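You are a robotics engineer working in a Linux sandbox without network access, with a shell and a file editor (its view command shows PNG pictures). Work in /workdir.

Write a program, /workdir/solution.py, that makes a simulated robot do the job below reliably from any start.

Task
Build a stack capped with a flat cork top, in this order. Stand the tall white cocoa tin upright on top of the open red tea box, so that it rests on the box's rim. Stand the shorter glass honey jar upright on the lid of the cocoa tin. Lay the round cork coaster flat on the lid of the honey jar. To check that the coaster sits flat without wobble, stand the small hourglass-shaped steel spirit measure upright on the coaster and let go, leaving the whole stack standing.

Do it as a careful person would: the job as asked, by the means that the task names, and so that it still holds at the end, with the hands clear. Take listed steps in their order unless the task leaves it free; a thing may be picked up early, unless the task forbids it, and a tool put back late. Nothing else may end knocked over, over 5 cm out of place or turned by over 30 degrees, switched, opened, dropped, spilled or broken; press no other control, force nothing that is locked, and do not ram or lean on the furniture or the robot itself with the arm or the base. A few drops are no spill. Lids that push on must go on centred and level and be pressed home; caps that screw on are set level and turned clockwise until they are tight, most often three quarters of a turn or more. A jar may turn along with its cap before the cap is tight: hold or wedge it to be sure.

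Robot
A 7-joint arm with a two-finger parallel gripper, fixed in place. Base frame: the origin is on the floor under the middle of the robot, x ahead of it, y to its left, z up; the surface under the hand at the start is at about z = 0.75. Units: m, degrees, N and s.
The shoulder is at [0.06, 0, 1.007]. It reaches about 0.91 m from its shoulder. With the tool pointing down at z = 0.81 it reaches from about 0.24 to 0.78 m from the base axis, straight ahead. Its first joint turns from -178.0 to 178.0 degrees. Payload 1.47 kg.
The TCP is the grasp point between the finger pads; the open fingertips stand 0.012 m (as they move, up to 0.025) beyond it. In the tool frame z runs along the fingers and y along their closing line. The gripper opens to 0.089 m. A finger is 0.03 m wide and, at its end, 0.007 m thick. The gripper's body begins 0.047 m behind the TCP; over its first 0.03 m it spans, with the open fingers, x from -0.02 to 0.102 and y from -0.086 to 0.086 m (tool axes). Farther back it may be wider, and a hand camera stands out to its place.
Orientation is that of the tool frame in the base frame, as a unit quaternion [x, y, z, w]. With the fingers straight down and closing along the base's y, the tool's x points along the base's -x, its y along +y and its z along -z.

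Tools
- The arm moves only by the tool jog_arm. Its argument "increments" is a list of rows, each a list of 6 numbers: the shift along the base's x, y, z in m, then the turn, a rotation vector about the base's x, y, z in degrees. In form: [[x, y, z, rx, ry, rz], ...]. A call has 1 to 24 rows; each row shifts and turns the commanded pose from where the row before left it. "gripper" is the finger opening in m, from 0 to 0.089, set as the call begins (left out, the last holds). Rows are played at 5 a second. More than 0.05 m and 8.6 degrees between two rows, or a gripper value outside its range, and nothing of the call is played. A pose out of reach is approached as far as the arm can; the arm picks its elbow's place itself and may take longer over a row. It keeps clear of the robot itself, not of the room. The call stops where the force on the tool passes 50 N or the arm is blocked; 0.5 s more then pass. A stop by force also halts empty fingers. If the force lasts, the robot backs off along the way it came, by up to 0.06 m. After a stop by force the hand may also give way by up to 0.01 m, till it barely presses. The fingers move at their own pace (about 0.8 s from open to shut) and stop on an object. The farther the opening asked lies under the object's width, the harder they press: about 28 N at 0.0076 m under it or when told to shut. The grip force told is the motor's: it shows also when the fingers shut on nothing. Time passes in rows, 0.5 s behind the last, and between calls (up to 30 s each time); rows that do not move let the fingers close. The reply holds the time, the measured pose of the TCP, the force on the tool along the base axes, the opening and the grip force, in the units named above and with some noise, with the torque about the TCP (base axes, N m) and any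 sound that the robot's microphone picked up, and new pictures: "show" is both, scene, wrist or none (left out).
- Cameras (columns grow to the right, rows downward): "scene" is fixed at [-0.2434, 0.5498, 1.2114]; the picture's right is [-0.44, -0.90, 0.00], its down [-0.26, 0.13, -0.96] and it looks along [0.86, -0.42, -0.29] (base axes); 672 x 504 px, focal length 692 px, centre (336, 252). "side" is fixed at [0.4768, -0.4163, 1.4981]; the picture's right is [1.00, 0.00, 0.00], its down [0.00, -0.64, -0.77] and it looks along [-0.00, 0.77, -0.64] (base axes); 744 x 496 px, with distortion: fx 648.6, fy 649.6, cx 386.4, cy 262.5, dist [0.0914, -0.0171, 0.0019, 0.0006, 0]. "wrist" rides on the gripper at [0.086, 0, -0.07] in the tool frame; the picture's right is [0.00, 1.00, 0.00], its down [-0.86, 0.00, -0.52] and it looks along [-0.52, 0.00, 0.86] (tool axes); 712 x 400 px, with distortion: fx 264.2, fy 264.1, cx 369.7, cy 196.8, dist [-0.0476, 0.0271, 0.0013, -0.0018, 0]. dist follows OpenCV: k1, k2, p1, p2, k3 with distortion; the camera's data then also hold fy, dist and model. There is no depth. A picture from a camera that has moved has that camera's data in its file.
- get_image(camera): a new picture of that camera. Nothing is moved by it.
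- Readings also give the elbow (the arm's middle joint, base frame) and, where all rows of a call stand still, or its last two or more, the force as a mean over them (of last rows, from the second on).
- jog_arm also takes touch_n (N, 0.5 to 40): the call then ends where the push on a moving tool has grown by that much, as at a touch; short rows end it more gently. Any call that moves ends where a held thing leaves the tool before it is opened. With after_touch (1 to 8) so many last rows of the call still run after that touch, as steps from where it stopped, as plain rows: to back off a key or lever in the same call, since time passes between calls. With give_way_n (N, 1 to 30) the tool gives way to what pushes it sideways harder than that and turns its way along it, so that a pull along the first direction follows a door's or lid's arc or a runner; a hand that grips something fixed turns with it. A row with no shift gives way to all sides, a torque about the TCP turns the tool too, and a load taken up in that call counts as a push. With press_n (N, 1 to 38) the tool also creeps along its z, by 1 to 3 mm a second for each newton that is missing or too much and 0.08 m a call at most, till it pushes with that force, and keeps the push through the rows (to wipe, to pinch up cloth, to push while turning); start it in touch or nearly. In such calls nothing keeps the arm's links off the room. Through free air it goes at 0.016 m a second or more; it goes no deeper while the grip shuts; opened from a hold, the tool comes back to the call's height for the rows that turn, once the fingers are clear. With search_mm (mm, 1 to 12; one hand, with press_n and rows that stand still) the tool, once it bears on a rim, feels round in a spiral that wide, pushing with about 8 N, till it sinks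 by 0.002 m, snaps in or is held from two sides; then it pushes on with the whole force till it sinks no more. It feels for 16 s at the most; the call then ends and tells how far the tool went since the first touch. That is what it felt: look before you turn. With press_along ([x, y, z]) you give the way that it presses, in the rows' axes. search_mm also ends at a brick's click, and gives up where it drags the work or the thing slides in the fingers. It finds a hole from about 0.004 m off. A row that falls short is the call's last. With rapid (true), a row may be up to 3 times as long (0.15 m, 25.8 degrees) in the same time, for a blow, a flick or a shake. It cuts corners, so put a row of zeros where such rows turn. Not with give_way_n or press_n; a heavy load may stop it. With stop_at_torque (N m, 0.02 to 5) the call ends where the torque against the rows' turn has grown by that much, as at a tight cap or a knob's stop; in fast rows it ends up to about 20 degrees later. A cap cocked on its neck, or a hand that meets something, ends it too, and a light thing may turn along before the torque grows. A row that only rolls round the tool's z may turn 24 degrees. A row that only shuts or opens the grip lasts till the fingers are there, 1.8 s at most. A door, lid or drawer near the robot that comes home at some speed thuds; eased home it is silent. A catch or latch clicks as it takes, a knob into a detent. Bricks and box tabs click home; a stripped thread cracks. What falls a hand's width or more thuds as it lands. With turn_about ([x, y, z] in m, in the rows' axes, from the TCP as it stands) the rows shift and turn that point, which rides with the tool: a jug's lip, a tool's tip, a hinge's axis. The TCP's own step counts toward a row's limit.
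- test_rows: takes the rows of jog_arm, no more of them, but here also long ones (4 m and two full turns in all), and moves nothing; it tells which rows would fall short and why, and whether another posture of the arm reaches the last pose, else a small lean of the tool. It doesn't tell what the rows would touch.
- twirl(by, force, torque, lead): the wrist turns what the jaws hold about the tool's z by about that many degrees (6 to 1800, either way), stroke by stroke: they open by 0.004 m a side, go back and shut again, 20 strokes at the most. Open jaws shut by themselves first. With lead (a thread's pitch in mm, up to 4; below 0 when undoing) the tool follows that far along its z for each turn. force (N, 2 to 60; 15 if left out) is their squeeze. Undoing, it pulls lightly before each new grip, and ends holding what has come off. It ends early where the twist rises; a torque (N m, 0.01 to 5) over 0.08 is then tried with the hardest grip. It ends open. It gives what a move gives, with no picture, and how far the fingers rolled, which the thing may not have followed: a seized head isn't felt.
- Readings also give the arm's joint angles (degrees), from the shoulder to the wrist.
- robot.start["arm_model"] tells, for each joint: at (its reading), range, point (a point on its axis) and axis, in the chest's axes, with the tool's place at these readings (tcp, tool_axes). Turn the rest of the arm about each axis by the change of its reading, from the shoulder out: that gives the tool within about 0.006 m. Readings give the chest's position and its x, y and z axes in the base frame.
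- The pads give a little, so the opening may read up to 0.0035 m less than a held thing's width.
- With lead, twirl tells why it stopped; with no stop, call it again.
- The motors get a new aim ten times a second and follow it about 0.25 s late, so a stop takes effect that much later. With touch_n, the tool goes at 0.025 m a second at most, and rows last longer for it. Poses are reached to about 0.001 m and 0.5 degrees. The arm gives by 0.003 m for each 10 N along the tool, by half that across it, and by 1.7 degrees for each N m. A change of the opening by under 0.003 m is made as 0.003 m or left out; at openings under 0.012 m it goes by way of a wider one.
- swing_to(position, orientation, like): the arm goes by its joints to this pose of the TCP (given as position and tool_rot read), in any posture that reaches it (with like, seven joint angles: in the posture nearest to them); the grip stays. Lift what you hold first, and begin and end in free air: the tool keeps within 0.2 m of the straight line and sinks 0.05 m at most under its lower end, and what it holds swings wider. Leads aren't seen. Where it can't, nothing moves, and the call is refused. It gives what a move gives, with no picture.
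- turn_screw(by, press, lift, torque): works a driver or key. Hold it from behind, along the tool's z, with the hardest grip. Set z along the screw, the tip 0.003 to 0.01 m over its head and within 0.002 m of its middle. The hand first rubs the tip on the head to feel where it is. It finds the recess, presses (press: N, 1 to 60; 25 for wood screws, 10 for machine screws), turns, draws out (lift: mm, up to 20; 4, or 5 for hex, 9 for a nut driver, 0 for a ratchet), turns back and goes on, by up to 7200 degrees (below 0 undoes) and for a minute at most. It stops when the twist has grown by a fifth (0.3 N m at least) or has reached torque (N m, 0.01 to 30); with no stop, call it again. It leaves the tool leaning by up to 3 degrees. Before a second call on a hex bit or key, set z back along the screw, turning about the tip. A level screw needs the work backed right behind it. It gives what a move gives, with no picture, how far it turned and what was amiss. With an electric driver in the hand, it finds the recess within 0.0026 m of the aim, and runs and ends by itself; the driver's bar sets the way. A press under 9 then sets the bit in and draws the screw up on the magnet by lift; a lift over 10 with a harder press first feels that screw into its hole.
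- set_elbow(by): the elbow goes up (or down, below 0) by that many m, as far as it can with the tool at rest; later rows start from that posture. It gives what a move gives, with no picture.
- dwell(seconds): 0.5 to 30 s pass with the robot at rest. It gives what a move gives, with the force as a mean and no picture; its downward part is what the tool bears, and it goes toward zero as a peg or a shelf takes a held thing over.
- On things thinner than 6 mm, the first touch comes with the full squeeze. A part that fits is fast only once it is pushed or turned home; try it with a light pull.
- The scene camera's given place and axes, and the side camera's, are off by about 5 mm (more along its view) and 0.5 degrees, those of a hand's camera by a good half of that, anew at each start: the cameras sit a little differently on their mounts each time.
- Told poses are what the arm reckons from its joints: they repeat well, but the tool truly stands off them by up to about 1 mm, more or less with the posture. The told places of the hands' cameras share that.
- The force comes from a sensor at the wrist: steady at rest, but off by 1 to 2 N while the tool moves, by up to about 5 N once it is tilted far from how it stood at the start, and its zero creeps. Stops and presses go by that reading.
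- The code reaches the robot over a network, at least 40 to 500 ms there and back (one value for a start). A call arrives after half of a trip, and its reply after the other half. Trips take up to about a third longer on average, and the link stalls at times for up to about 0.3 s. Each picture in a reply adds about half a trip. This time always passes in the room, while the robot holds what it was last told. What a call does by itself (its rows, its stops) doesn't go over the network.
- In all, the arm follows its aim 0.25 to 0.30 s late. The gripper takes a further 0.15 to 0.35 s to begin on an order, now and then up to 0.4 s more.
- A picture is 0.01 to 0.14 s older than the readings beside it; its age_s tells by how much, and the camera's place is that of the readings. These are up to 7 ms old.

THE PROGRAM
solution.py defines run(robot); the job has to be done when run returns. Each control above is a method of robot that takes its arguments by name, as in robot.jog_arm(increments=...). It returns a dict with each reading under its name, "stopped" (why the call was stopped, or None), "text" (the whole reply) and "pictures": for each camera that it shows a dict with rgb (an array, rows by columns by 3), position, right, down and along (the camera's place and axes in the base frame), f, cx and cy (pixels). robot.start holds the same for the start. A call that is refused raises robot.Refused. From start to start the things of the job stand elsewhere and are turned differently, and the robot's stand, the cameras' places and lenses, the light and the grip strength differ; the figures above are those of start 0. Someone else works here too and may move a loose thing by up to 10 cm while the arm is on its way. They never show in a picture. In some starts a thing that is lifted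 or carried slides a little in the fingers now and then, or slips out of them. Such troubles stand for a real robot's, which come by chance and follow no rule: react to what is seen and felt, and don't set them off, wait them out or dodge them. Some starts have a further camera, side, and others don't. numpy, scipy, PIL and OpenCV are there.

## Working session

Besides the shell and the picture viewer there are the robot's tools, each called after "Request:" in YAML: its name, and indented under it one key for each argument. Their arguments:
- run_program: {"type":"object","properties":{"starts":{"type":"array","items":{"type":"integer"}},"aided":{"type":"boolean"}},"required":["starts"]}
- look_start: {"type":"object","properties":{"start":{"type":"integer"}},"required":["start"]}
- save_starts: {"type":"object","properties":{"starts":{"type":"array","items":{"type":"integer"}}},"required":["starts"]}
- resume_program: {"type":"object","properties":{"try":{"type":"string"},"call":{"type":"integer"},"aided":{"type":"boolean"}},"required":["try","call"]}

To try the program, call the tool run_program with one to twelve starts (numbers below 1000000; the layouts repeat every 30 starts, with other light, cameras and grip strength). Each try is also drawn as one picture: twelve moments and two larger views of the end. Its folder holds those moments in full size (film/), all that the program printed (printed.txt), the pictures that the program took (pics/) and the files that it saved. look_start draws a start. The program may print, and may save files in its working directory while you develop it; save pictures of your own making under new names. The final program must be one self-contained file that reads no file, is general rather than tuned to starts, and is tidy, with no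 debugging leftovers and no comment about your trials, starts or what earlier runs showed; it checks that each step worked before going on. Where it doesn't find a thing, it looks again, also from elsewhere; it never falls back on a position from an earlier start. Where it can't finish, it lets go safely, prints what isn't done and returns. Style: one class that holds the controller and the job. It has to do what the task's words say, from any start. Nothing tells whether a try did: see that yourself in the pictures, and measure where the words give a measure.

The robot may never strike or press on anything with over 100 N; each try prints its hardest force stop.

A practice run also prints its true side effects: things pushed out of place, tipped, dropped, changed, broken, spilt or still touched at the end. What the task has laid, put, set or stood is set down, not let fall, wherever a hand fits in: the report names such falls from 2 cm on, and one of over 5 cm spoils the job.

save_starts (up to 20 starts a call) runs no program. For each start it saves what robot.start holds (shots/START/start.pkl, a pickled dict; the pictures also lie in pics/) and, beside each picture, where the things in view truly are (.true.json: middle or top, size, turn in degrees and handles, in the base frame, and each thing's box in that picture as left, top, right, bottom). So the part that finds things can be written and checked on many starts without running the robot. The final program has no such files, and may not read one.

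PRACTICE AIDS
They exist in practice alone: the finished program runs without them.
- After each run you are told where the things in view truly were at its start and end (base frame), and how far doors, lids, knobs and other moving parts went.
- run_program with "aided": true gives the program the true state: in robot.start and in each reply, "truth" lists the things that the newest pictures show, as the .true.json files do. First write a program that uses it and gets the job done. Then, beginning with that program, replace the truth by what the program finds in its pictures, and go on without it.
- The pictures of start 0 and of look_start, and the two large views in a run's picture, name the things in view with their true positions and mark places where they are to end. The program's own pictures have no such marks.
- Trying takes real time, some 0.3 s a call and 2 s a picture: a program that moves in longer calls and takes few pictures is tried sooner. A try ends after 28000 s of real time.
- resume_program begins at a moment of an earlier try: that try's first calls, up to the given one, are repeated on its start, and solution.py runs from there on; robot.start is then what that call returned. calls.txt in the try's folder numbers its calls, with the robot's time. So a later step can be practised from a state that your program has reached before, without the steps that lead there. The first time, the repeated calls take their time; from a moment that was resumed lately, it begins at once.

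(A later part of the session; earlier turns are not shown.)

View /workdir/runs/044_start117/film.png

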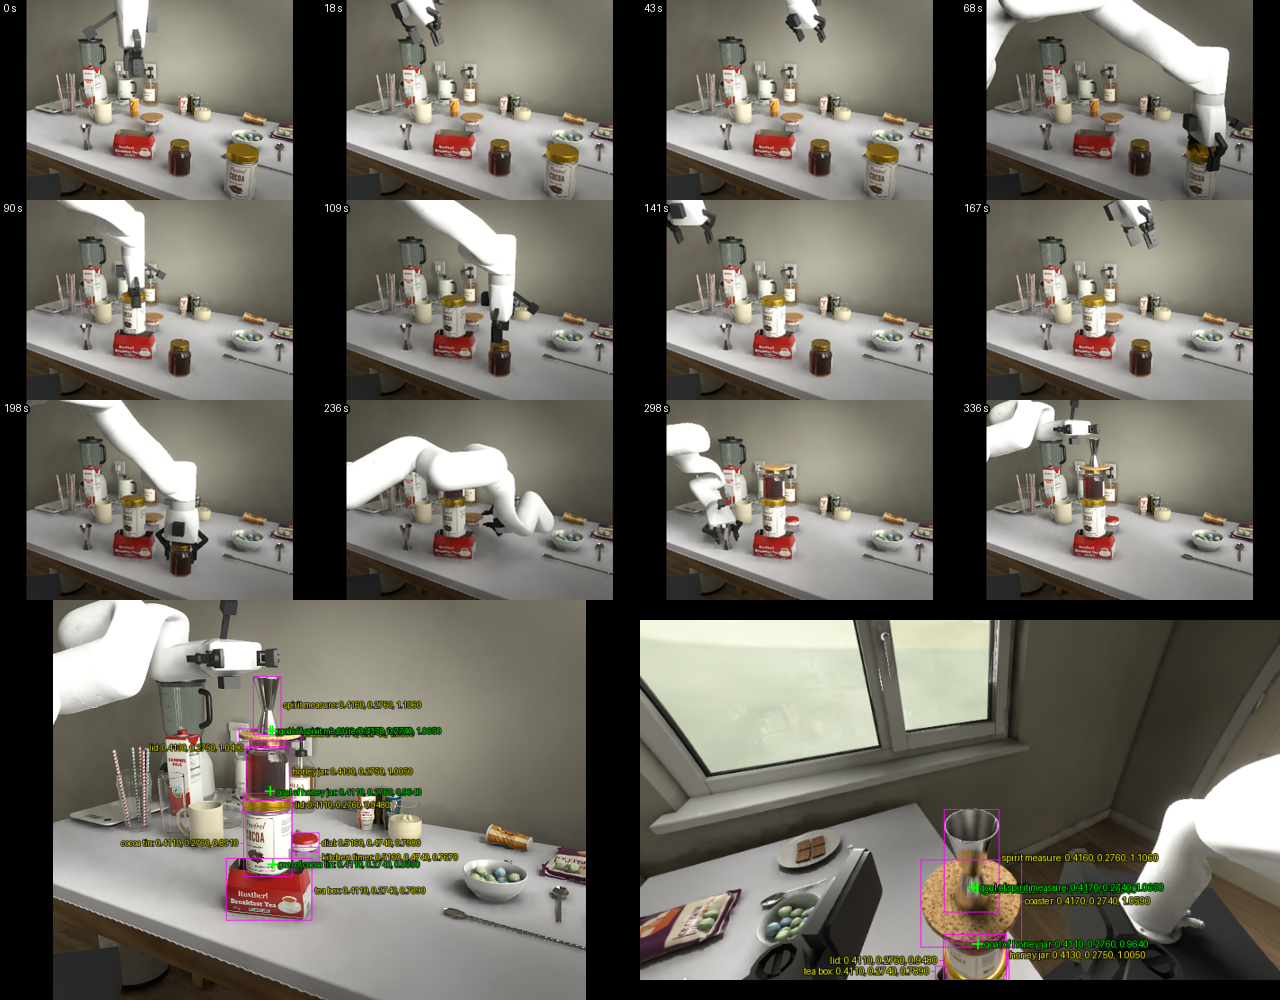

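View /workdir/runs/044_start113/film.png

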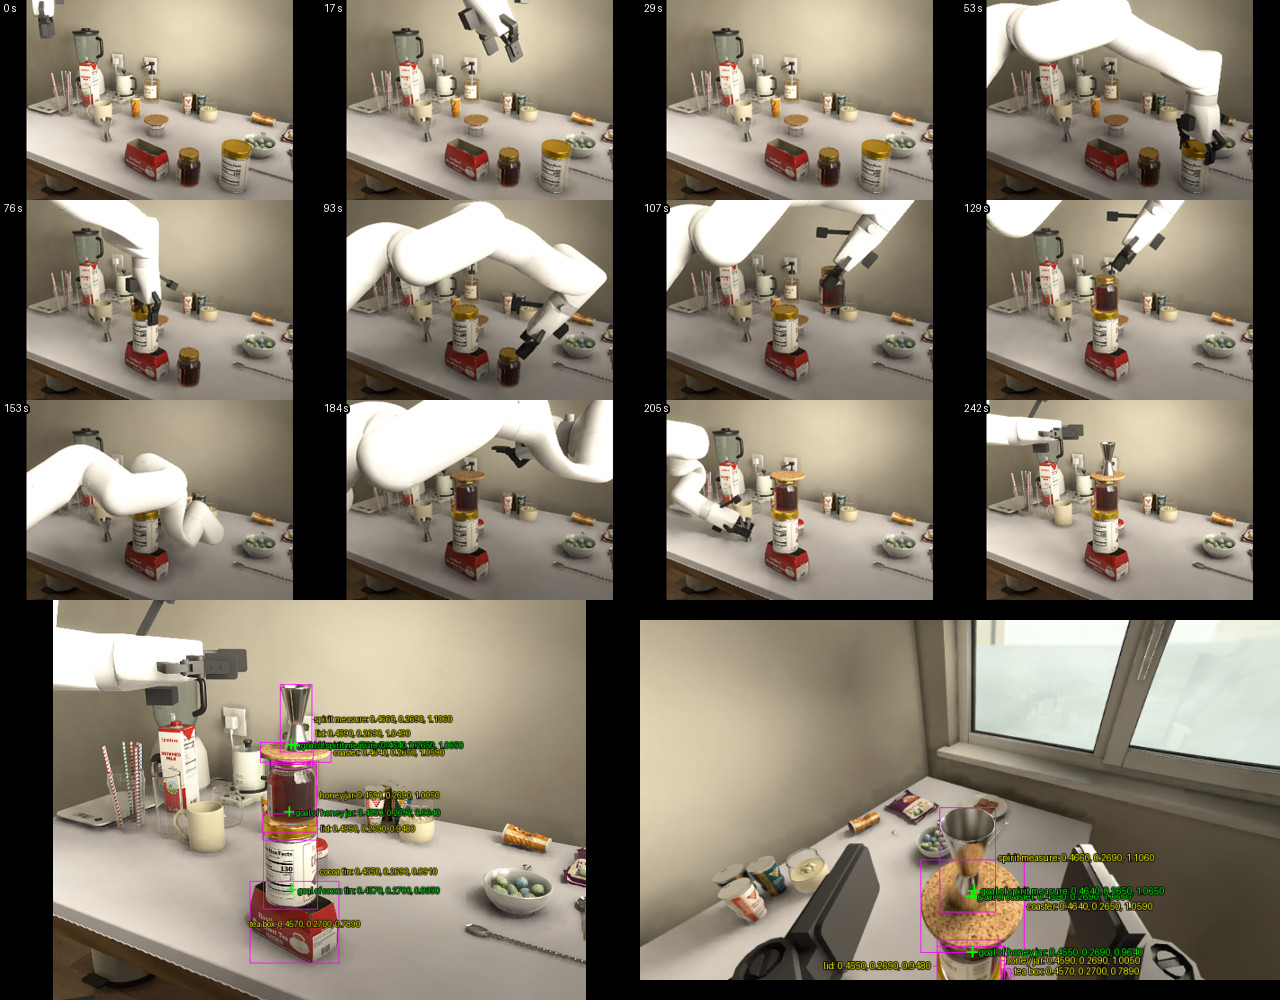

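Request:
run_program:
  starts: [118,119,120,121,122,123,124,125,126]

```text
start 118: the program ran to its end; ended at 236 s after 107 calls; force stops 0; side effects: none; picture: runs/045_start118/film.png
truly, at the start (base frame, m): cocoa tin middle [0.452, 0.194, 0.813], turned 157.0 degrees; tea box middle [0.699, 0.45, 0.789], turned -47.0 degrees; honey jar middle [0.663, 0.17, 0.798], turned 121.0 degrees; lid middle [0.452, 0.194, 0.87], turned 157.0 degrees; coaster middle [0.552, 0.509, 0.815], turned -45.0 degrees; lid middle [0.663, 0.17, 0.842], turned 121.0 degrees; spirit measure middle [0.352, 0.247, 0.794], turned 150.0 degrees
truly, at the end (base frame, m): cocoa tin middle [0.701, 0.453, 0.891], turned -163.0 degrees; tea box middle [0.699, 0.45, 0.789], turned -47.0 degrees; honey jar middle [0.704, 0.454, 1.005], turned 120.0 degrees; lid middle [0.701, 0.453, 0.948], turned -163.0 degrees; coaster middle [0.704, 0.454, 1.059], turned -45.0 degrees; lid middle [0.704, 0.454, 1.049], turned 120.0 degrees; spirit measure middle [0.702, 0.454, 1.106], turned 122.0 degrees; green ice cream ball middle [0.827, 0.278, 0.779], turned -5.0 degrees; dial middle [0.552, 0.509, 0.798], turned to 0.0 degrees (shut 0.0, open 355.0); green ice cream ball middle [0.853, 0.304, 0.779], turned -45.0 degrees; blue ice cream ball middle [0.836, 0.243, 0.779], turned 35.0 degrees; green ice cream ball middle [0.845, 0.286, 0.767], turned 115.0 degrees; blue ice cream ball middle [0.84, 0.263, 0.767], turned 155.0 degrees; blue ice cream ball middle [0.889, 0.295, 0.779], turned -85.0 degrees
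truly, parts that move: dial turns from 0 (shut) to 355 (open) degrees: 0 at the start, 0 to 0 on the way, 0 at the end
The stack stands.

start 119: the program ran to its end; ended at 244 s after 111 calls; force stops 0; side effects: none; picture: runs/045_start119/film.png
truly, at the start (base frame, m): cocoa tin middle [0.599, 0.097, 0.813], turned -81.0 degrees; tea box middle [0.443, 0.153, 0.789], turned 18.0 degrees; honey jar middle [0.613, 0.253, 0.798], turned 137.0 degrees; lid middle [0.599, 0.097, 0.87], turned -81.0 degrees; coaster middle [0.481, 0.509, 0.815], turned -45.0 degrees; lid middle [0.613, 0.253, 0.842], turned 137.0 degrees; spirit measure middle [0.155, 0.6, 0.794], turned 165.0 degrees
truly, at the end (base frame, m): cocoa tin middle [0.441, 0.154, 0.891], turned -81.0 degrees; tea box middle [0.443, 0.153, 0.789], turned 18.0 degrees; honey jar middle [0.444, 0.154, 1.005], turned 137.0 degrees; lid middle [0.441, 0.154, 0.948], turned -81.0 degrees; coaster middle [0.444, 0.152, 1.059], turned -105.0 degrees; lid middle [0.444, 0.154, 1.049], turned 137.0 degrees; spirit measure middle [0.439, 0.153, 1.106], turned 69.0 degrees
truly, parts that move: window handle turns from 0 (shut) to 90 (open) degrees: 0 at the start, 0 to 0 on the way, 0 at the end; dial turns from 0 (shut) to 355 (open) degrees: 0 at the start, 0 to 0 on the way, 0 at the end; syrup pump slides from 0 (shut) to 13 (open) mm: -0 at the start, -0 to -0 on the way, -0 at the end
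The stack stands.

start 120: the program ran to its end; ended at 249 s after 111 calls; force stops 0; side effects: none; picture: runs/045_start120/film.png
truly, at the start (base frame, m): cocoa tin middle [0.549, 0.065, 0.813], turned 96.0 degrees; tea box middle [0.525, 0.235, 0.789], turned 8.0 degrees; honey jar middle [0.725, 0.469, 0.798], turned 70.0 degrees; lid middle [0.549, 0.065, 0.87], turned 96.0 degrees; coaster middle [0.516, 0.474, 0.815], turned -45.0 degrees; lid middle [0.725, 0.469, 0.842], turned 70.0 degrees; spirit measure middle [0.401, 0.364, 0.794], turned -80.0 degrees
truly, at the end (base frame, m): cocoa tin middle [0.523, 0.237, 0.891], turned 96.0 degrees; tea box middle [0.525, 0.235, 0.789], turned 8.0 degrees; honey jar middle [0.525, 0.238, 1.005], turned 110.0 degrees; lid middle [0.523, 0.237, 0.948], turned 96.0 degrees; coaster middle [0.526, 0.236, 1.059], turned -65.0 degrees; lid middle [0.525, 0.238, 1.049], turned 110.0 degrees; spirit measure middle [0.526, 0.24, 1.106], turned -88.0 degrees; dial middle [0.516, 0.474, 0.798], turned to 0.0 degrees (shut 0.0, open 355.0)
truly, parts that move: dial turns from 0 (shut) to 355 (open) degrees: 0 at the start, 0 to 0 on the way, 0 at the end
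The stack stands.

start 121: the program ran to its end; ended at 292 s after 123 calls; force stops 0; side effects: none; picture: runs/045_start121/film.png
truly, at the start (base frame, m): cocoa tin middle [0.401, -0.404, 0.813], turned 10.0 degrees; tea box middle [0.393, -0.209, 0.789], turned 90.0 degrees; honey jar middle [0.688, -0.081, 0.798], turned 176.0 degrees; lid middle [0.401, -0.404, 0.87], turned 10.0 degrees; coaster middle [0.55, 0.12, 0.815], turned -90.0 degrees; lid middle [0.688, -0.081, 0.842], turned 176.0 degrees; spirit measure middle [0.479, -0.009, 0.794], turned 170.0 degrees; dial middle [0.55, 0.12, 0.798], turned to 0.0 degrees (shut 0.0, open 355.0); kitchen timer middle [0.55, 0.12, 0.767], turned -90.0 degrees; mug middle [0.52, 0.395, 0.797], turned 110.0 degrees
truly, at the end (base frame, m): cocoa tin middle [0.394, -0.21, 0.891], turned 10.0 degrees; tea box middle [0.393, -0.209, 0.789], turned 90.0 degrees; honey jar middle [0.395, -0.21, 1.005], turned 176.0 degrees; lid middle [0.394, -0.21, 0.948], turned 10.0 degrees; coaster middle [0.395, -0.211, 1.059], turned -150.0 degrees; lid middle [0.395, -0.21, 1.049], turned 176.0 degrees; spirit measure middle [0.4, -0.206, 1.106], turned 90.0 degrees; green ice cream ball middle [0.581, -0.238, 0.779], turned -50.0 degrees; blue ice cream ball middle [0.563, -0.27, 0.779], turned -10.0 degrees; green ice cream ball middle [0.618, -0.238, 0.779], turned -90.0 degrees; blue ice cream ball middle [0.58, -0.258, 0.767], turned 110.0 degrees
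truly, parts that move: dial turns from 0 (shut) to 355 (open) degrees: 0 at the start, 0 to 0 on the way, 0 at the end; syrup pump slides from 0 (shut) to 13 (open) mm: -0 at the start, -0 to -0 on the way, -0 at the end; window handle turns from 0 (shut) to 90 (open) degrees: 0 at the start, 0 to 0 on the way, 0 at the end
The stack stands.

start 122: the program ran to its end; ended at 238 s after 112 calls; force stops 0; side effects: none; picture: runs/045_start122/film.png
truly, at the start (base frame, m): cocoa tin middle [0.475, 0.174, 0.813], turned 144.0 degrees; tea box middle [0.342, 0.204, 0.789], turned 30.0 degrees; honey jar middle [0.527, 0.279, 0.798], turned 97.0 degrees; lid middle [0.475, 0.174, 0.87], turned 144.0 degrees; coaster middle [0.481, 0.439, 0.815], turned -45.0 degrees; lid middle [0.527, 0.279, 0.842], turned 97.0 degrees; spirit measure middle [0.155, 0.482, 0.794], turned 14.0 degrees; dial middle [0.481, 0.439, 0.798], turned to 0.0 degrees (shut 0.0, open 355.0)
truly, at the end (base frame, m): cocoa tin middle [0.342, 0.206, 0.891], turned 84.0 degrees; tea box middle [0.342, 0.204, 0.789], turned 30.0 degrees; honey jar middle [0.343, 0.206, 1.005], turned 90.0 degrees; lid middle [0.342, 0.206, 0.948], turned 84.0 degrees; coaster middle [0.343, 0.204, 1.059], turned -45.0 degrees; lid middle [0.343, 0.206, 1.049], turned 90.0 degrees; spirit measure middle [0.34, 0.209, 1.106], turned -18.0 degrees
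truly, parts that move: dial turns from 0 (shut) to 355 (open) degrees: 0 at the start, 0 to 0 on the way, 0 at the end; syrup pump slides from 0 (shut) to 13 (open) mm: -0 at the start, -0 to -0 on the way, -0 at the end
The stack stands.

start 123: the program ran to its end; ended at 254 s after 114 calls; force stops 0; side effects: none; picture: runs/045_start123/film.png
truly, at the start (base frame, m): cocoa tin middle [0.641, -0.069, 0.813], turned 83.0 degrees; tea box middle [0.327, 0.228, 0.789], turned 156.0 degrees; honey jar middle [0.549, 0.207, 0.798], turned -21.0 degrees; lid middle [0.641, -0.069, 0.87], turned 83.0 degrees; coaster middle [0.481, 0.439, 0.815], turned -45.0 degrees; lid middle [0.549, 0.207, 0.842], turned -21.0 degrees; spirit measure middle [0.319, 0.424, 0.794], turned -31.0 degrees
truly, at the end (base frame, m): cocoa tin middle [0.327, 0.228, 0.891], turned 83.0 degrees; tea box middle [0.327, 0.228, 0.789], turned 156.0 degrees; honey jar middle [0.327, 0.228, 1.005], turned -21.0 degrees; lid middle [0.327, 0.228, 0.948], turned 83.0 degrees; coaster middle [0.326, 0.228, 1.059], turned -45.0 degrees; lid middle [0.327, 0.228, 1.05], turned -21.0 degrees; spirit measure middle [0.328, 0.224, 1.106], turned -121.0 degrees; dial middle [0.481, 0.439, 0.798], turned to 0.0 degrees (shut 0.0, open 355.0)
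truly, parts that move: dial turns from 0 (shut) to 355 (open) degrees: 0 at the start, 0 to 0 on the way, 0 at the end; syrup pump slides from 0 (shut) to 13 (open) mm: -0 at the start, -0 to -0 on the way, -0 at the end
The stack stands.

start 124: the program ran to its end; ended at 319 s after 156 calls; force stops 0; side effects: none; picture: runs/045_start124/film.png
truly, at the start (base frame, m): cocoa tin middle [0.583, -0.105, 0.813], turned -29.0 degrees; tea box middle [0.4, 0.231, 0.789], turned -110.0 degrees; honey jar middle [0.574, 0.192, 0.798], turned 150.0 degrees; lid middle [0.583, -0.105, 0.87], turned -29.0 degrees; coaster middle [0.481, 0.438, 0.815], turned -45.0 degrees; lid middle [0.574, 0.192, 0.842], turned 150.0 degrees; spirit measure middle [0.131, 0.508, 0.794], turned -134.0 degrees; mug middle [0.265, 0.612, 0.797], turned 155.0 degrees; paper straw middle [0.136, 0.745, 0.858], turned -39.0 degrees; tall glass middle [0.205, 0.7, 0.825], turned -45.0 degrees; paper straw middle [0.142, 0.756, 0.858], turned -5.0 degrees; paper straw middle [0.143, 0.766, 0.858], turned 8.0 degrees; paper straw middle [0.081, 0.76, 0.858], turned -170.0 degrees; paper straw middle [0.141, 0.775, 0.858], turned 19.0 degrees; paper straw middle [0.082, 0.769, 0.858], turned 179.0 degrees; paper straw middle [0.136, 0.783, 0.858], turned 31.0 degrees
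truly, at the end (base frame, m): cocoa tin middle [0.4, 0.232, 0.891], turned -34.0 degrees; tea box middle [0.4, 0.231, 0.789], turned -110.0 degrees; honey jar middle [0.401, 0.233, 1.005], turned 150.0 degrees; lid middle [0.4, 0.232, 0.948], turned -34.0 degrees; coaster middle [0.403, 0.233, 1.059], turned -44.0 degrees; lid middle [0.401, 0.233, 1.049], turned 150.0 degrees; spirit measure middle [0.401, 0.236, 1.106], turned -148.0 degrees
truly, parts that move: dial turns from 0 (shut) to 355 (open) degrees: 0 at the start, 0 to 0.1 on the way, 0.1 at the end; syrup pump slides from 0 (shut) to 13 (open) mm: -0 at the start, -0 to -0 on the way, -0 at the end; window handle turns from 0 (shut) to 90 (open) degrees: 0 at the start, 0 to 0 on the way, 0 at the end
Setback: the cocoa tin slipped out of the fingers.
The stack stands.

start 125: the program ran to its end; ended at 294 s after 122 calls; force stops 0; side effects: none; picture: runs/045_start125/film.png
truly, at the start (base frame, m): cocoa tin middle [0.389, -0.219, 0.813], turned 174.0 degrees; tea box middle [0.349, 0.109, 0.789], turned 13.0 degrees; honey jar middle [0.763, 0.014, 0.798], turned 64.0 degrees; lid middle [0.389, -0.219, 0.87], turned 174.0 degrees; coaster middle [0.6, 0.27, 0.815], turned -90.0 degrees; lid middle [0.763, 0.014, 0.842], turned 64.0 degrees; spirit measure middle [0.338, 0.228, 0.794], turned -12.0 degrees; mug middle [0.57, 0.545, 0.797], turned 110.0 degrees; dial middle [0.6, 0.27, 0.798], turned to 0.0 degrees (shut 0.0, open 355.0); kitchen timer middle [0.6, 0.27, 0.767], turned -90.0 degrees
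truly, at the end (base frame, m): cocoa tin middle [0.351, 0.113, 0.891], turned 174.0 degrees; tea box middle [0.349, 0.109, 0.789], turned 13.0 degrees; honey jar middle [0.349, 0.111, 1.005], turned 44.0 degrees; lid middle [0.351, 0.113, 0.948], turned 174.0 degrees; coaster middle [0.349, 0.111, 1.059], turned -110.0 degrees; lid middle [0.349, 0.111, 1.049], turned 44.0 degrees; spirit measure middle [0.352, 0.116, 1.106], turned -18.0 degrees
truly, parts that move: dial turns from 0 (shut) to 355 (open) degrees: 0 at the start, 0 to 0 on the way, 0 at the end; syrup pump slides from 0 (shut) to 13 (open) mm: -0 at the start, -0 to -0 on the way, -0 at the end; window handle turns from 0 (shut) to 90 (open) degrees: 0 at the start, 0 to 0 on the way, 0 at the end
The stack stands.

start 126: the program ran to its end; ended at 256 s after 112 calls; force stops 0; side effects: none; picture: runs/045_start126/film.png
truly, at the start (base frame, m): cocoa tin middle [0.807, -0.067, 0.813], turned -123.0 degrees; tea box middle [0.487, 0.195, 0.789], turned 158.0 degrees; honey jar middle [0.727, 0.06, 0.798], turned -54.0 degrees; lid middle [0.807, -0.067, 0.87], turned -123.0 degrees; coaster middle [0.551, 0.439, 0.815], turned -45.0 degrees; lid middle [0.727, 0.06, 0.842], turned -54.0 degrees; spirit measure middle [0.45, 0.552, 0.794], turned 26.0 degrees; dial middle [0.551, 0.439, 0.798], turned to 0.0 degrees (shut 0.0, open 355.0); kitchen timer middle [0.551, 0.439, 0.767], turned -45.0 degrees; mug middle [0.336, 0.612, 0.797], turned 155.0 degrees
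truly, at the end (base frame, m): cocoa tin middle [0.49, 0.194, 0.891], turned -123.0 degrees; tea box middle [0.487, 0.195, 0.789], turned 158.0 degrees; honey jar middle [0.489, 0.194, 1.005], turned -54.0 degrees; lid middle [0.49, 0.194, 0.948], turned -123.0 degrees; coaster middle [0.491, 0.196, 1.059], turned -105.0 degrees; lid middle [0.489, 0.194, 1.049], turned -54.0 degrees; spirit measure middle [0.492, 0.195, 1.106], turned 27.0 degrees
truly, parts that move: dial turns from 0 (shut) to 355 (open) degrees: 0 at the start, 0 to 0 on the way, 0 at the end; kitchen scale tare button slides from 0 (shut) to 2 (open) mm: -0 at the start, -0 to -0 on the way, -0 at the end; syrup pump slides from 0 (shut) to 13 (open) mm: -0 at the start, -0 to -0 on the way, -0 at the end; window handle turns from 0 (shut) to 90 (open) degrees: 0 at the start, 0 to 0 on the way, 0 at the end; cold key of the frother slides from 0 (shut) to 2 (open) mm: -0 at the start, -0 to -0 on the way, -0 at the end
The stack stands.
```

Request:
run_program:
  starts: [127,128,129,130,131,132,133,134,135]

```text
start 127: the program ran to its end; ended at 259 s after 126 calls; force stops 0; side effects: none; picture: runs/046_start127/film.png
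truly, at the start (base frame, m): cocoa tin middle [0.479, 0.074, 0.813], turned -114.0 degrees; tea box middle [0.463, 0.267, 0.789], turned -124.0 degrees; honey jar middle [0.701, 0.359, 0.798], turned 110.0 degrees; lid middle [0.479, 0.074, 0.87], turned -114.0 degrees; coaster middle [0.481, 0.439, 0.815], turned -45.0 degrees; lid middle [0.701, 0.359, 0.842], turned 110.0 degrees; spirit measure middle [0.113, 0.468, 0.794], turned -107.0 degrees
truly, at the end (base frame, m): cocoa tin middle [0.463, 0.268, 0.891], turned -114.0 degrees; tea box middle [0.463, 0.267, 0.789], turned -124.0 degrees; honey jar middle [0.465, 0.268, 1.005], turned 115.0 degrees; lid middle [0.463, 0.268, 0.948], turned -114.0 degrees; coaster middle [0.463, 0.267, 1.059], turned -85.0 degrees; lid middle [0.465, 0.268, 1.049], turned 115.0 degrees; spirit measure middle [0.459, 0.26, 1.106], turned -174.0 degrees
truly, parts that move: window handle turns from 0 (shut) to 90 (open) degrees: 0 at the start, 0 to 0 on the way, 0 at the end; dial turns from 0 (shut) to 355 (open) degrees: 0 at the start, 0 to 0 on the way, 0 at the end; syrup pump slides from 0 (shut) to 13 (open) mm: -0 at the start, -0 to -0 on the way, -0 at the end
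The stack stands.

start 128: the program ran to its end; ended at 252 s after 113 calls; force stops 0; side effects: none; picture: runs/046_start128/film.png
truly, at the start (base frame, m): cocoa tin middle [0.588, 0.173, 0.813], turned 71.0 degrees; tea box middle [0.336, 0.286, 0.789], turned 0.0 degrees; honey jar middle [0.678, 0.359, 0.798], turned 118.0 degrees; lid middle [0.588, 0.173, 0.87], turned 71.0 degrees; coaster middle [0.516, 0.474, 0.815], turned -45.0 degrees; lid middle [0.678, 0.359, 0.842], turned 118.0 degrees; spirit measure middle [0.469, 0.55, 0.794], turned 142.0 degrees
truly, at the end (base frame, m): cocoa tin middle [0.335, 0.286, 0.891], turned 71.0 degrees; tea box middle [0.336, 0.286, 0.789], turned 0.0 degrees; honey jar middle [0.335, 0.288, 1.005], turned 120.0 degrees; lid middle [0.335, 0.286, 0.948], turned 71.0 degrees; coaster middle [0.335, 0.288, 1.059], turned -44.0 degrees; lid middle [0.335, 0.288, 1.049], turned 120.0 degrees; spirit measure middle [0.335, 0.29, 1.106], turned 67.0 degrees; dial middle [0.516, 0.474, 0.798], turned to 0.0 degrees (shut 0.0, open 355.0)
truly, parts that move: dial turns from 0 (shut) to 355 (open) degrees: 0 at the start, 0 to 0 on the way, 0 at the end; syrup pump slides from 0 (shut) to 13 (open) mm: -0 at the start, -0 to -0 on the way, -0 at the end
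The stack stands.

start 129: the program ran to its end; ended at 251 s after 115 calls; force stops 0; side effects: none; picture: runs/046_start129/film.png
truly, at the start (base frame, m): cocoa tin middle [0.52, 0.177, 0.813], turned -165.0 degrees; tea box middle [0.315, 0.344, 0.789], turned -12.0 degrees; honey jar middle [0.713, 0.464, 0.798], turned 176.0 degrees; lid middle [0.52, 0.177, 0.87], turned -165.0 degrees; coaster middle [0.481, 0.509, 0.815], turned -45.0 degrees; lid middle [0.713, 0.464, 0.842], turned 176.0 degrees; spirit measure middle [0.195, 0.591, 0.794], turned 102.0 degrees; dial middle [0.481, 0.509, 0.798], turned to 0.0 degrees (shut 0.0, open 355.0); kitchen timer middle [0.481, 0.509, 0.767], turned -45.0 degrees
truly, at the end (base frame, m): cocoa tin middle [0.315, 0.347, 0.891], turned -165.0 degrees; tea box middle [0.315, 0.344, 0.789], turned -12.0 degrees; honey jar middle [0.316, 0.348, 1.005], turned 176.0 degrees; lid middle [0.315, 0.347, 0.948], turned -165.0 degrees; coaster middle [0.315, 0.349, 1.059], turned -45.0 degrees; lid middle [0.316, 0.348, 1.049], turned 176.0 degrees; spirit measure middle [0.312, 0.352, 1.106], turned 23.0 degrees
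truly, parts that move: dial turns from 0 (shut) to 355 (open) degrees: 0 at the start, 0 to 0 on the way, 0 at the end
The stack stands.

start 130: the program ran to its end; ended at 263 s after 113 calls; force stops 0; side effects: none; picture: runs/046_start130/film.png
truly, at the start (base frame, m): cocoa tin middle [0.595, 0.013, 0.813], turned -73.0 degrees; tea box middle [0.498, 0.226, 0.789], turned -98.0 degrees; honey jar middle [0.661, 0.424, 0.798], turned -164.0 degrees; lid middle [0.595, 0.013, 0.87], turned -73.0 degrees; coaster middle [0.516, 0.474, 0.815], turned -45.0 degrees; lid middle [0.661, 0.424, 0.842], turned -164.0 degrees; spirit measure middle [0.316, 0.435, 0.794], turned 154.0 degrees; paper straw middle [0.171, 0.78, 0.858], turned -39.0 degrees; mug middle [0.301, 0.647, 0.797], turned 155.0 degrees; paper straw middle [0.117, 0.795, 0.858], turned -170.0 degrees; paper straw middle [0.177, 0.792, 0.858], turned -5.0 degrees
truly, at the end (base frame, m): cocoa tin middle [0.499, 0.228, 0.891], turned -73.0 degrees; tea box middle [0.498, 0.226, 0.789], turned -98.0 degrees; honey jar middle [0.499, 0.227, 1.005], turned -165.0 degrees; lid middle [0.499, 0.228, 0.948], turned -73.0 degrees; coaster middle [0.504, 0.225, 1.059], turned -45.0 degrees; lid middle [0.499, 0.227, 1.049], turned -165.0 degrees; spirit measure middle [0.498, 0.232, 1.106], turned 149.0 degrees; dial middle [0.516, 0.474, 0.798], turned to 0.0 degrees (shut 0.0, open 355.0)
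truly, parts that move: dial turns from 0 (shut) to 355 (open) degrees: 0 at the start, 0 to 0 on the way, 0 at the end; syrup pump slides from 0 (shut) to 13 (open) mm: -0 at the start, -0 to -0 on the way, -0 at the end
The stack stands.

start 131: the program ran to its end; ended at 282 s after 113 calls; force stops 0; side effects: none; picture: runs/046_start131/film.png
truly, at the start (base frame, m): cocoa tin middle [0.571, 0.082, 0.813], turned 108.0 degrees; tea box middle [0.49, 0.319, 0.789], turned 118.0 degrees; honey jar middle [0.684, 0.36, 0.798], turned -116.0 degrees; lid middle [0.571, 0.082, 0.87], turned 108.0 degrees; coaster middle [0.552, 0.438, 0.815], turned -45.0 degrees; lid middle [0.684, 0.36, 0.842], turned -116.0 degrees; spirit measure middle [0.322, 0.373, 0.794], turned -18.0 degrees; paper straw middle [0.206, 0.745, 0.858], turned -39.0 degrees
truly, at the end (base frame, m): cocoa tin middle [0.489, 0.319, 0.891], turned 108.0 degrees; tea box middle [0.49, 0.319, 0.789], turned 118.0 degrees; honey jar middle [0.492, 0.319, 1.005], turned -114.0 degrees; lid middle [0.489, 0.319, 0.948], turned 108.0 degrees; coaster middle [0.495, 0.318, 1.059], turned -45.0 degrees; lid middle [0.492, 0.319, 1.049], turned -114.0 degrees; spirit measure middle [0.495, 0.319, 1.106], turned -25.0 degrees; dial middle [0.551, 0.438, 0.798], turned to 0.0 degrees (shut 0.0, open 355.0); kitchen timer middle [0.551, 0.438, 0.767], turned -45.0 degrees
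truly, parts that move: dial turns from 0 (shut) to 355 (open) degrees: 0 at the start, 0 to 0 on the way, 0 at the end; syrup pump slides from 0 (shut) to 13 (open) mm: -0 at the start, -0 to -0 on the way, -0 at the end; window handle turns from 0 (shut) to 90 (open) degrees: 0 at the start, 0 to 0 on the way, 0 at the end
The stack stands.

start 132: the program ran to its end; ended at 253 s after 115 calls; force stops 0; side effects: none; picture: runs/046_start132/film.png
truly, at the start (base frame, m): cocoa tin middle [0.616, 0.111, 0.813], turned -116.0 degrees; tea box middle [0.407, 0.266, 0.789], turned 96.0 degrees; honey jar middle [0.727, 0.447, 0.798], turned -24.0 degrees; lid middle [0.616, 0.111, 0.87], turned -116.0 degrees; coaster middle [0.481, 0.509, 0.815], turned -45.0 degrees; lid middle [0.727, 0.447, 0.842], turned -24.0 degrees; spirit measure middle [0.15, 0.461, 0.794], turned -115.0 degrees
truly, at the end (base frame, m): cocoa tin middle [0.405, 0.266, 0.891], turned -116.0 degrees; tea box middle [0.407, 0.266, 0.789], turned 96.0 degrees; honey jar middle [0.406, 0.266, 1.005], turned -24.0 degrees; lid middle [0.405, 0.266, 0.948], turned -116.0 degrees; coaster middle [0.407, 0.265, 1.059], turned -45.0 degrees; lid middle [0.406, 0.266, 1.049], turned -24.0 degrees; spirit measure middle [0.409, 0.263, 1.106], turned -152.0 degrees
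truly, parts that move: dial turns from 0 (shut) to 355 (open) degrees: 0 at the start, 0 to 0 on the way, 0 at the end; window handle turns from 0 (shut) to 90 (open) degrees: 0 at the start, 0 to 0 on the way, 0 at the end; kitchen scale tare button slides from 0 (shut) to 2 (open) mm: -0 at the start, -0 to -0 on the way, -0 at the end
The stack stands.

start 133: the program ran to its end; ended at 245 s after 110 calls; force stops 0; side effects: none; picture: runs/046_start133/film.png
truly, at the start (base frame, m): cocoa tin middle [0.372, 0.143, 0.813], turned -28.0 degrees; tea box middle [0.281, 0.224, 0.789], turned -125.0 degrees; honey jar middle [0.587, 0.363, 0.798], turned 46.0 degrees; lid middle [0.372, 0.143, 0.87], turned -28.0 degrees; coaster middle [0.445, 0.474, 0.815], turned -45.0 degrees; lid middle [0.587, 0.363, 0.842], turned 46.0 degrees; spirit measure middle [0.12, 0.507, 0.794], turned 98.0 degrees; dial middle [0.445, 0.474, 0.798], turned to 0.0 degrees (shut 0.0, open 355.0)
truly, at the end (base frame, m): cocoa tin middle [0.283, 0.226, 0.891], turned -28.0 degrees; tea box middle [0.281, 0.224, 0.789], turned -125.0 degrees; honey jar middle [0.283, 0.226, 1.005], turned 46.0 degrees; lid middle [0.283, 0.226, 0.948], turned -28.0 degrees; coaster middle [0.281, 0.228, 1.059], turned -25.0 degrees; lid middle [0.283, 0.226, 1.049], turned 46.0 degrees; spirit measure middle [0.284, 0.227, 1.106], turned 88.0 degrees
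truly, parts that move: dial turns from 0 (shut) to 355 (open) degrees: 0 at the start, 0 to 0 on the way, 0 at the end; syrup pump slides from 0 (shut) to 13 (open) mm: -0 at the start, -0 to -0 on the way, -0 at the end
The stack stands.

start 134: the program ran to its end; ended at 246 s after 114 calls; force stops 0; side effects: none; picture: runs/046_start134/film.png
truly, at the start (base frame, m): cocoa tin middle [0.477, 0.255, 0.813], turned 169.0 degrees; tea box middle [0.403, 0.387, 0.789], turned 8.0 degrees; honey jar middle [0.682, 0.511, 0.798], turned -150.0 degrees; lid middle [0.477, 0.255, 0.87], turned 169.0 degrees; coaster middle [0.481, 0.509, 0.815], turned -45.0 degrees; lid middle [0.682, 0.511, 0.842], turned -150.0 degrees; spirit measure middle [0.225, 0.335, 0.794], turned -60.0 degrees
truly, at the end (base frame, m): cocoa tin middle [0.402, 0.388, 0.891], turned 169.0 degrees; tea box middle [0.403, 0.387, 0.789], turned 8.0 degrees; honey jar middle [0.403, 0.391, 1.005], turned 170.0 degrees; lid middle [0.402, 0.388, 0.948], turned 169.0 degrees; coaster middle [0.4, 0.392, 1.059], turned -45.0 degrees; lid middle [0.403, 0.391, 1.049], turned 170.0 degrees; spirit measure middle [0.398, 0.393, 1.106], turned -56.0 degrees; dial middle [0.481, 0.509, 0.798], turned to 0.0 degrees (shut 0.0, open 355.0); kitchen timer middle [0.481, 0.509, 0.767], turned -45.0 degrees; mug middle [0.265, 0.682, 0.797], turned 155.0 degrees; opened yoghurt bottle middle [0.435, 0.718, 0.799], turned 125.0 degrees
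truly, parts that move: dial turns from 0 (shut) to 355 (open) degrees: 0 at the start, 0 to 0 on the way, 0 at the end
The stack stands.

start 135: the program ran to its end; ended at 247 s after 109 calls; force stops 0; side effects: none; picture: runs/046_start135/film.png
truly, at the start (base frame, m): cocoa tin middle [0.446, 0.1, 0.813], turned 39.0 degrees; tea box middle [0.541, 0.257, 0.789], turned -121.0 degrees; honey jar middle [0.663, 0.318, 0.798], turned 37.0 degrees; lid middle [0.446, 0.1, 0.87], turned 39.0 degrees; coaster middle [0.551, 0.439, 0.815], turned -45.0 degrees; lid middle [0.663, 0.318, 0.842], turned 37.0 degrees; spirit measure middle [0.387, 0.295, 0.794], turned -80.0 degrees
truly, at the end (base frame, m): cocoa tin middle [0.542, 0.258, 0.891], turned 39.0 degrees; tea box middle [0.541, 0.257, 0.789], turned -121.0 degrees; honey jar middle [0.543, 0.258, 1.005], turned 37.0 degrees; lid middle [0.542, 0.258, 0.948], turned 39.0 degrees; coaster middle [0.543, 0.257, 1.059], turned -65.0 degrees; lid middle [0.543, 0.258, 1.049], turned 37.0 degrees; spirit measure middle [0.543, 0.256, 1.106], turned -80.0 degrees; dial middle [0.551, 0.439, 0.798], turned to 0.0 degrees (shut 0.0, open 355.0); kitchen timer middle [0.551, 0.439, 0.767], turned -45.0 degrees
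truly, parts that move: dial turns from 0 (shut) to 355 (open) degrees: 0 at the start, 0 to 0 on the way, 0 at the end; syrup pump slides from 0 (shut) to 13 (open) mm: -0 at the start, -0 to -0 on the way, -0 at the end; window handle turns from 0 (shut) to 90 (open) degrees: 0 at the start, 0 to 0 on the way, 0 at the end
The stack stands.
```

View /workdir/runs/045_start124/film.png

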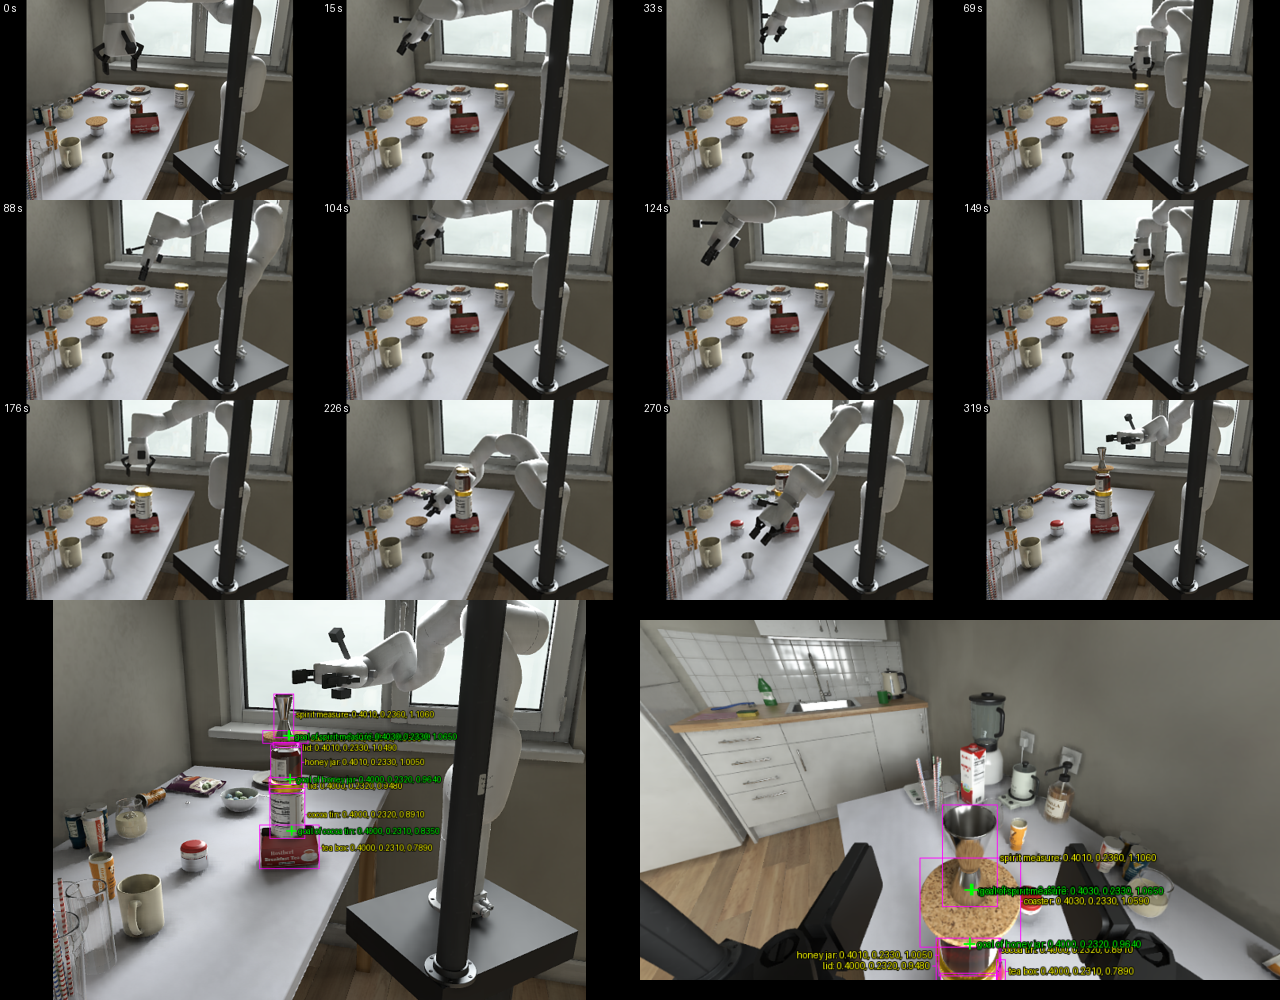

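```bash
cd /workdir && md5sum solution.py && grep -c DEBUG solution.py; grep -H Setback runs/04[456]_start*/printed.txt; grep -l "The stack stands" runs/04[456]_start*/printed.txt | wc -l
```

```text
56c442185028b059e830c787eb30c414  solution.py
0
runs/044_start117/printed.txt:Setback: the honey jar slipped out of the fingers.
runs/045_start124/printed.txt:Setback: the cocoa tin slipped out of the fingers.
30
```

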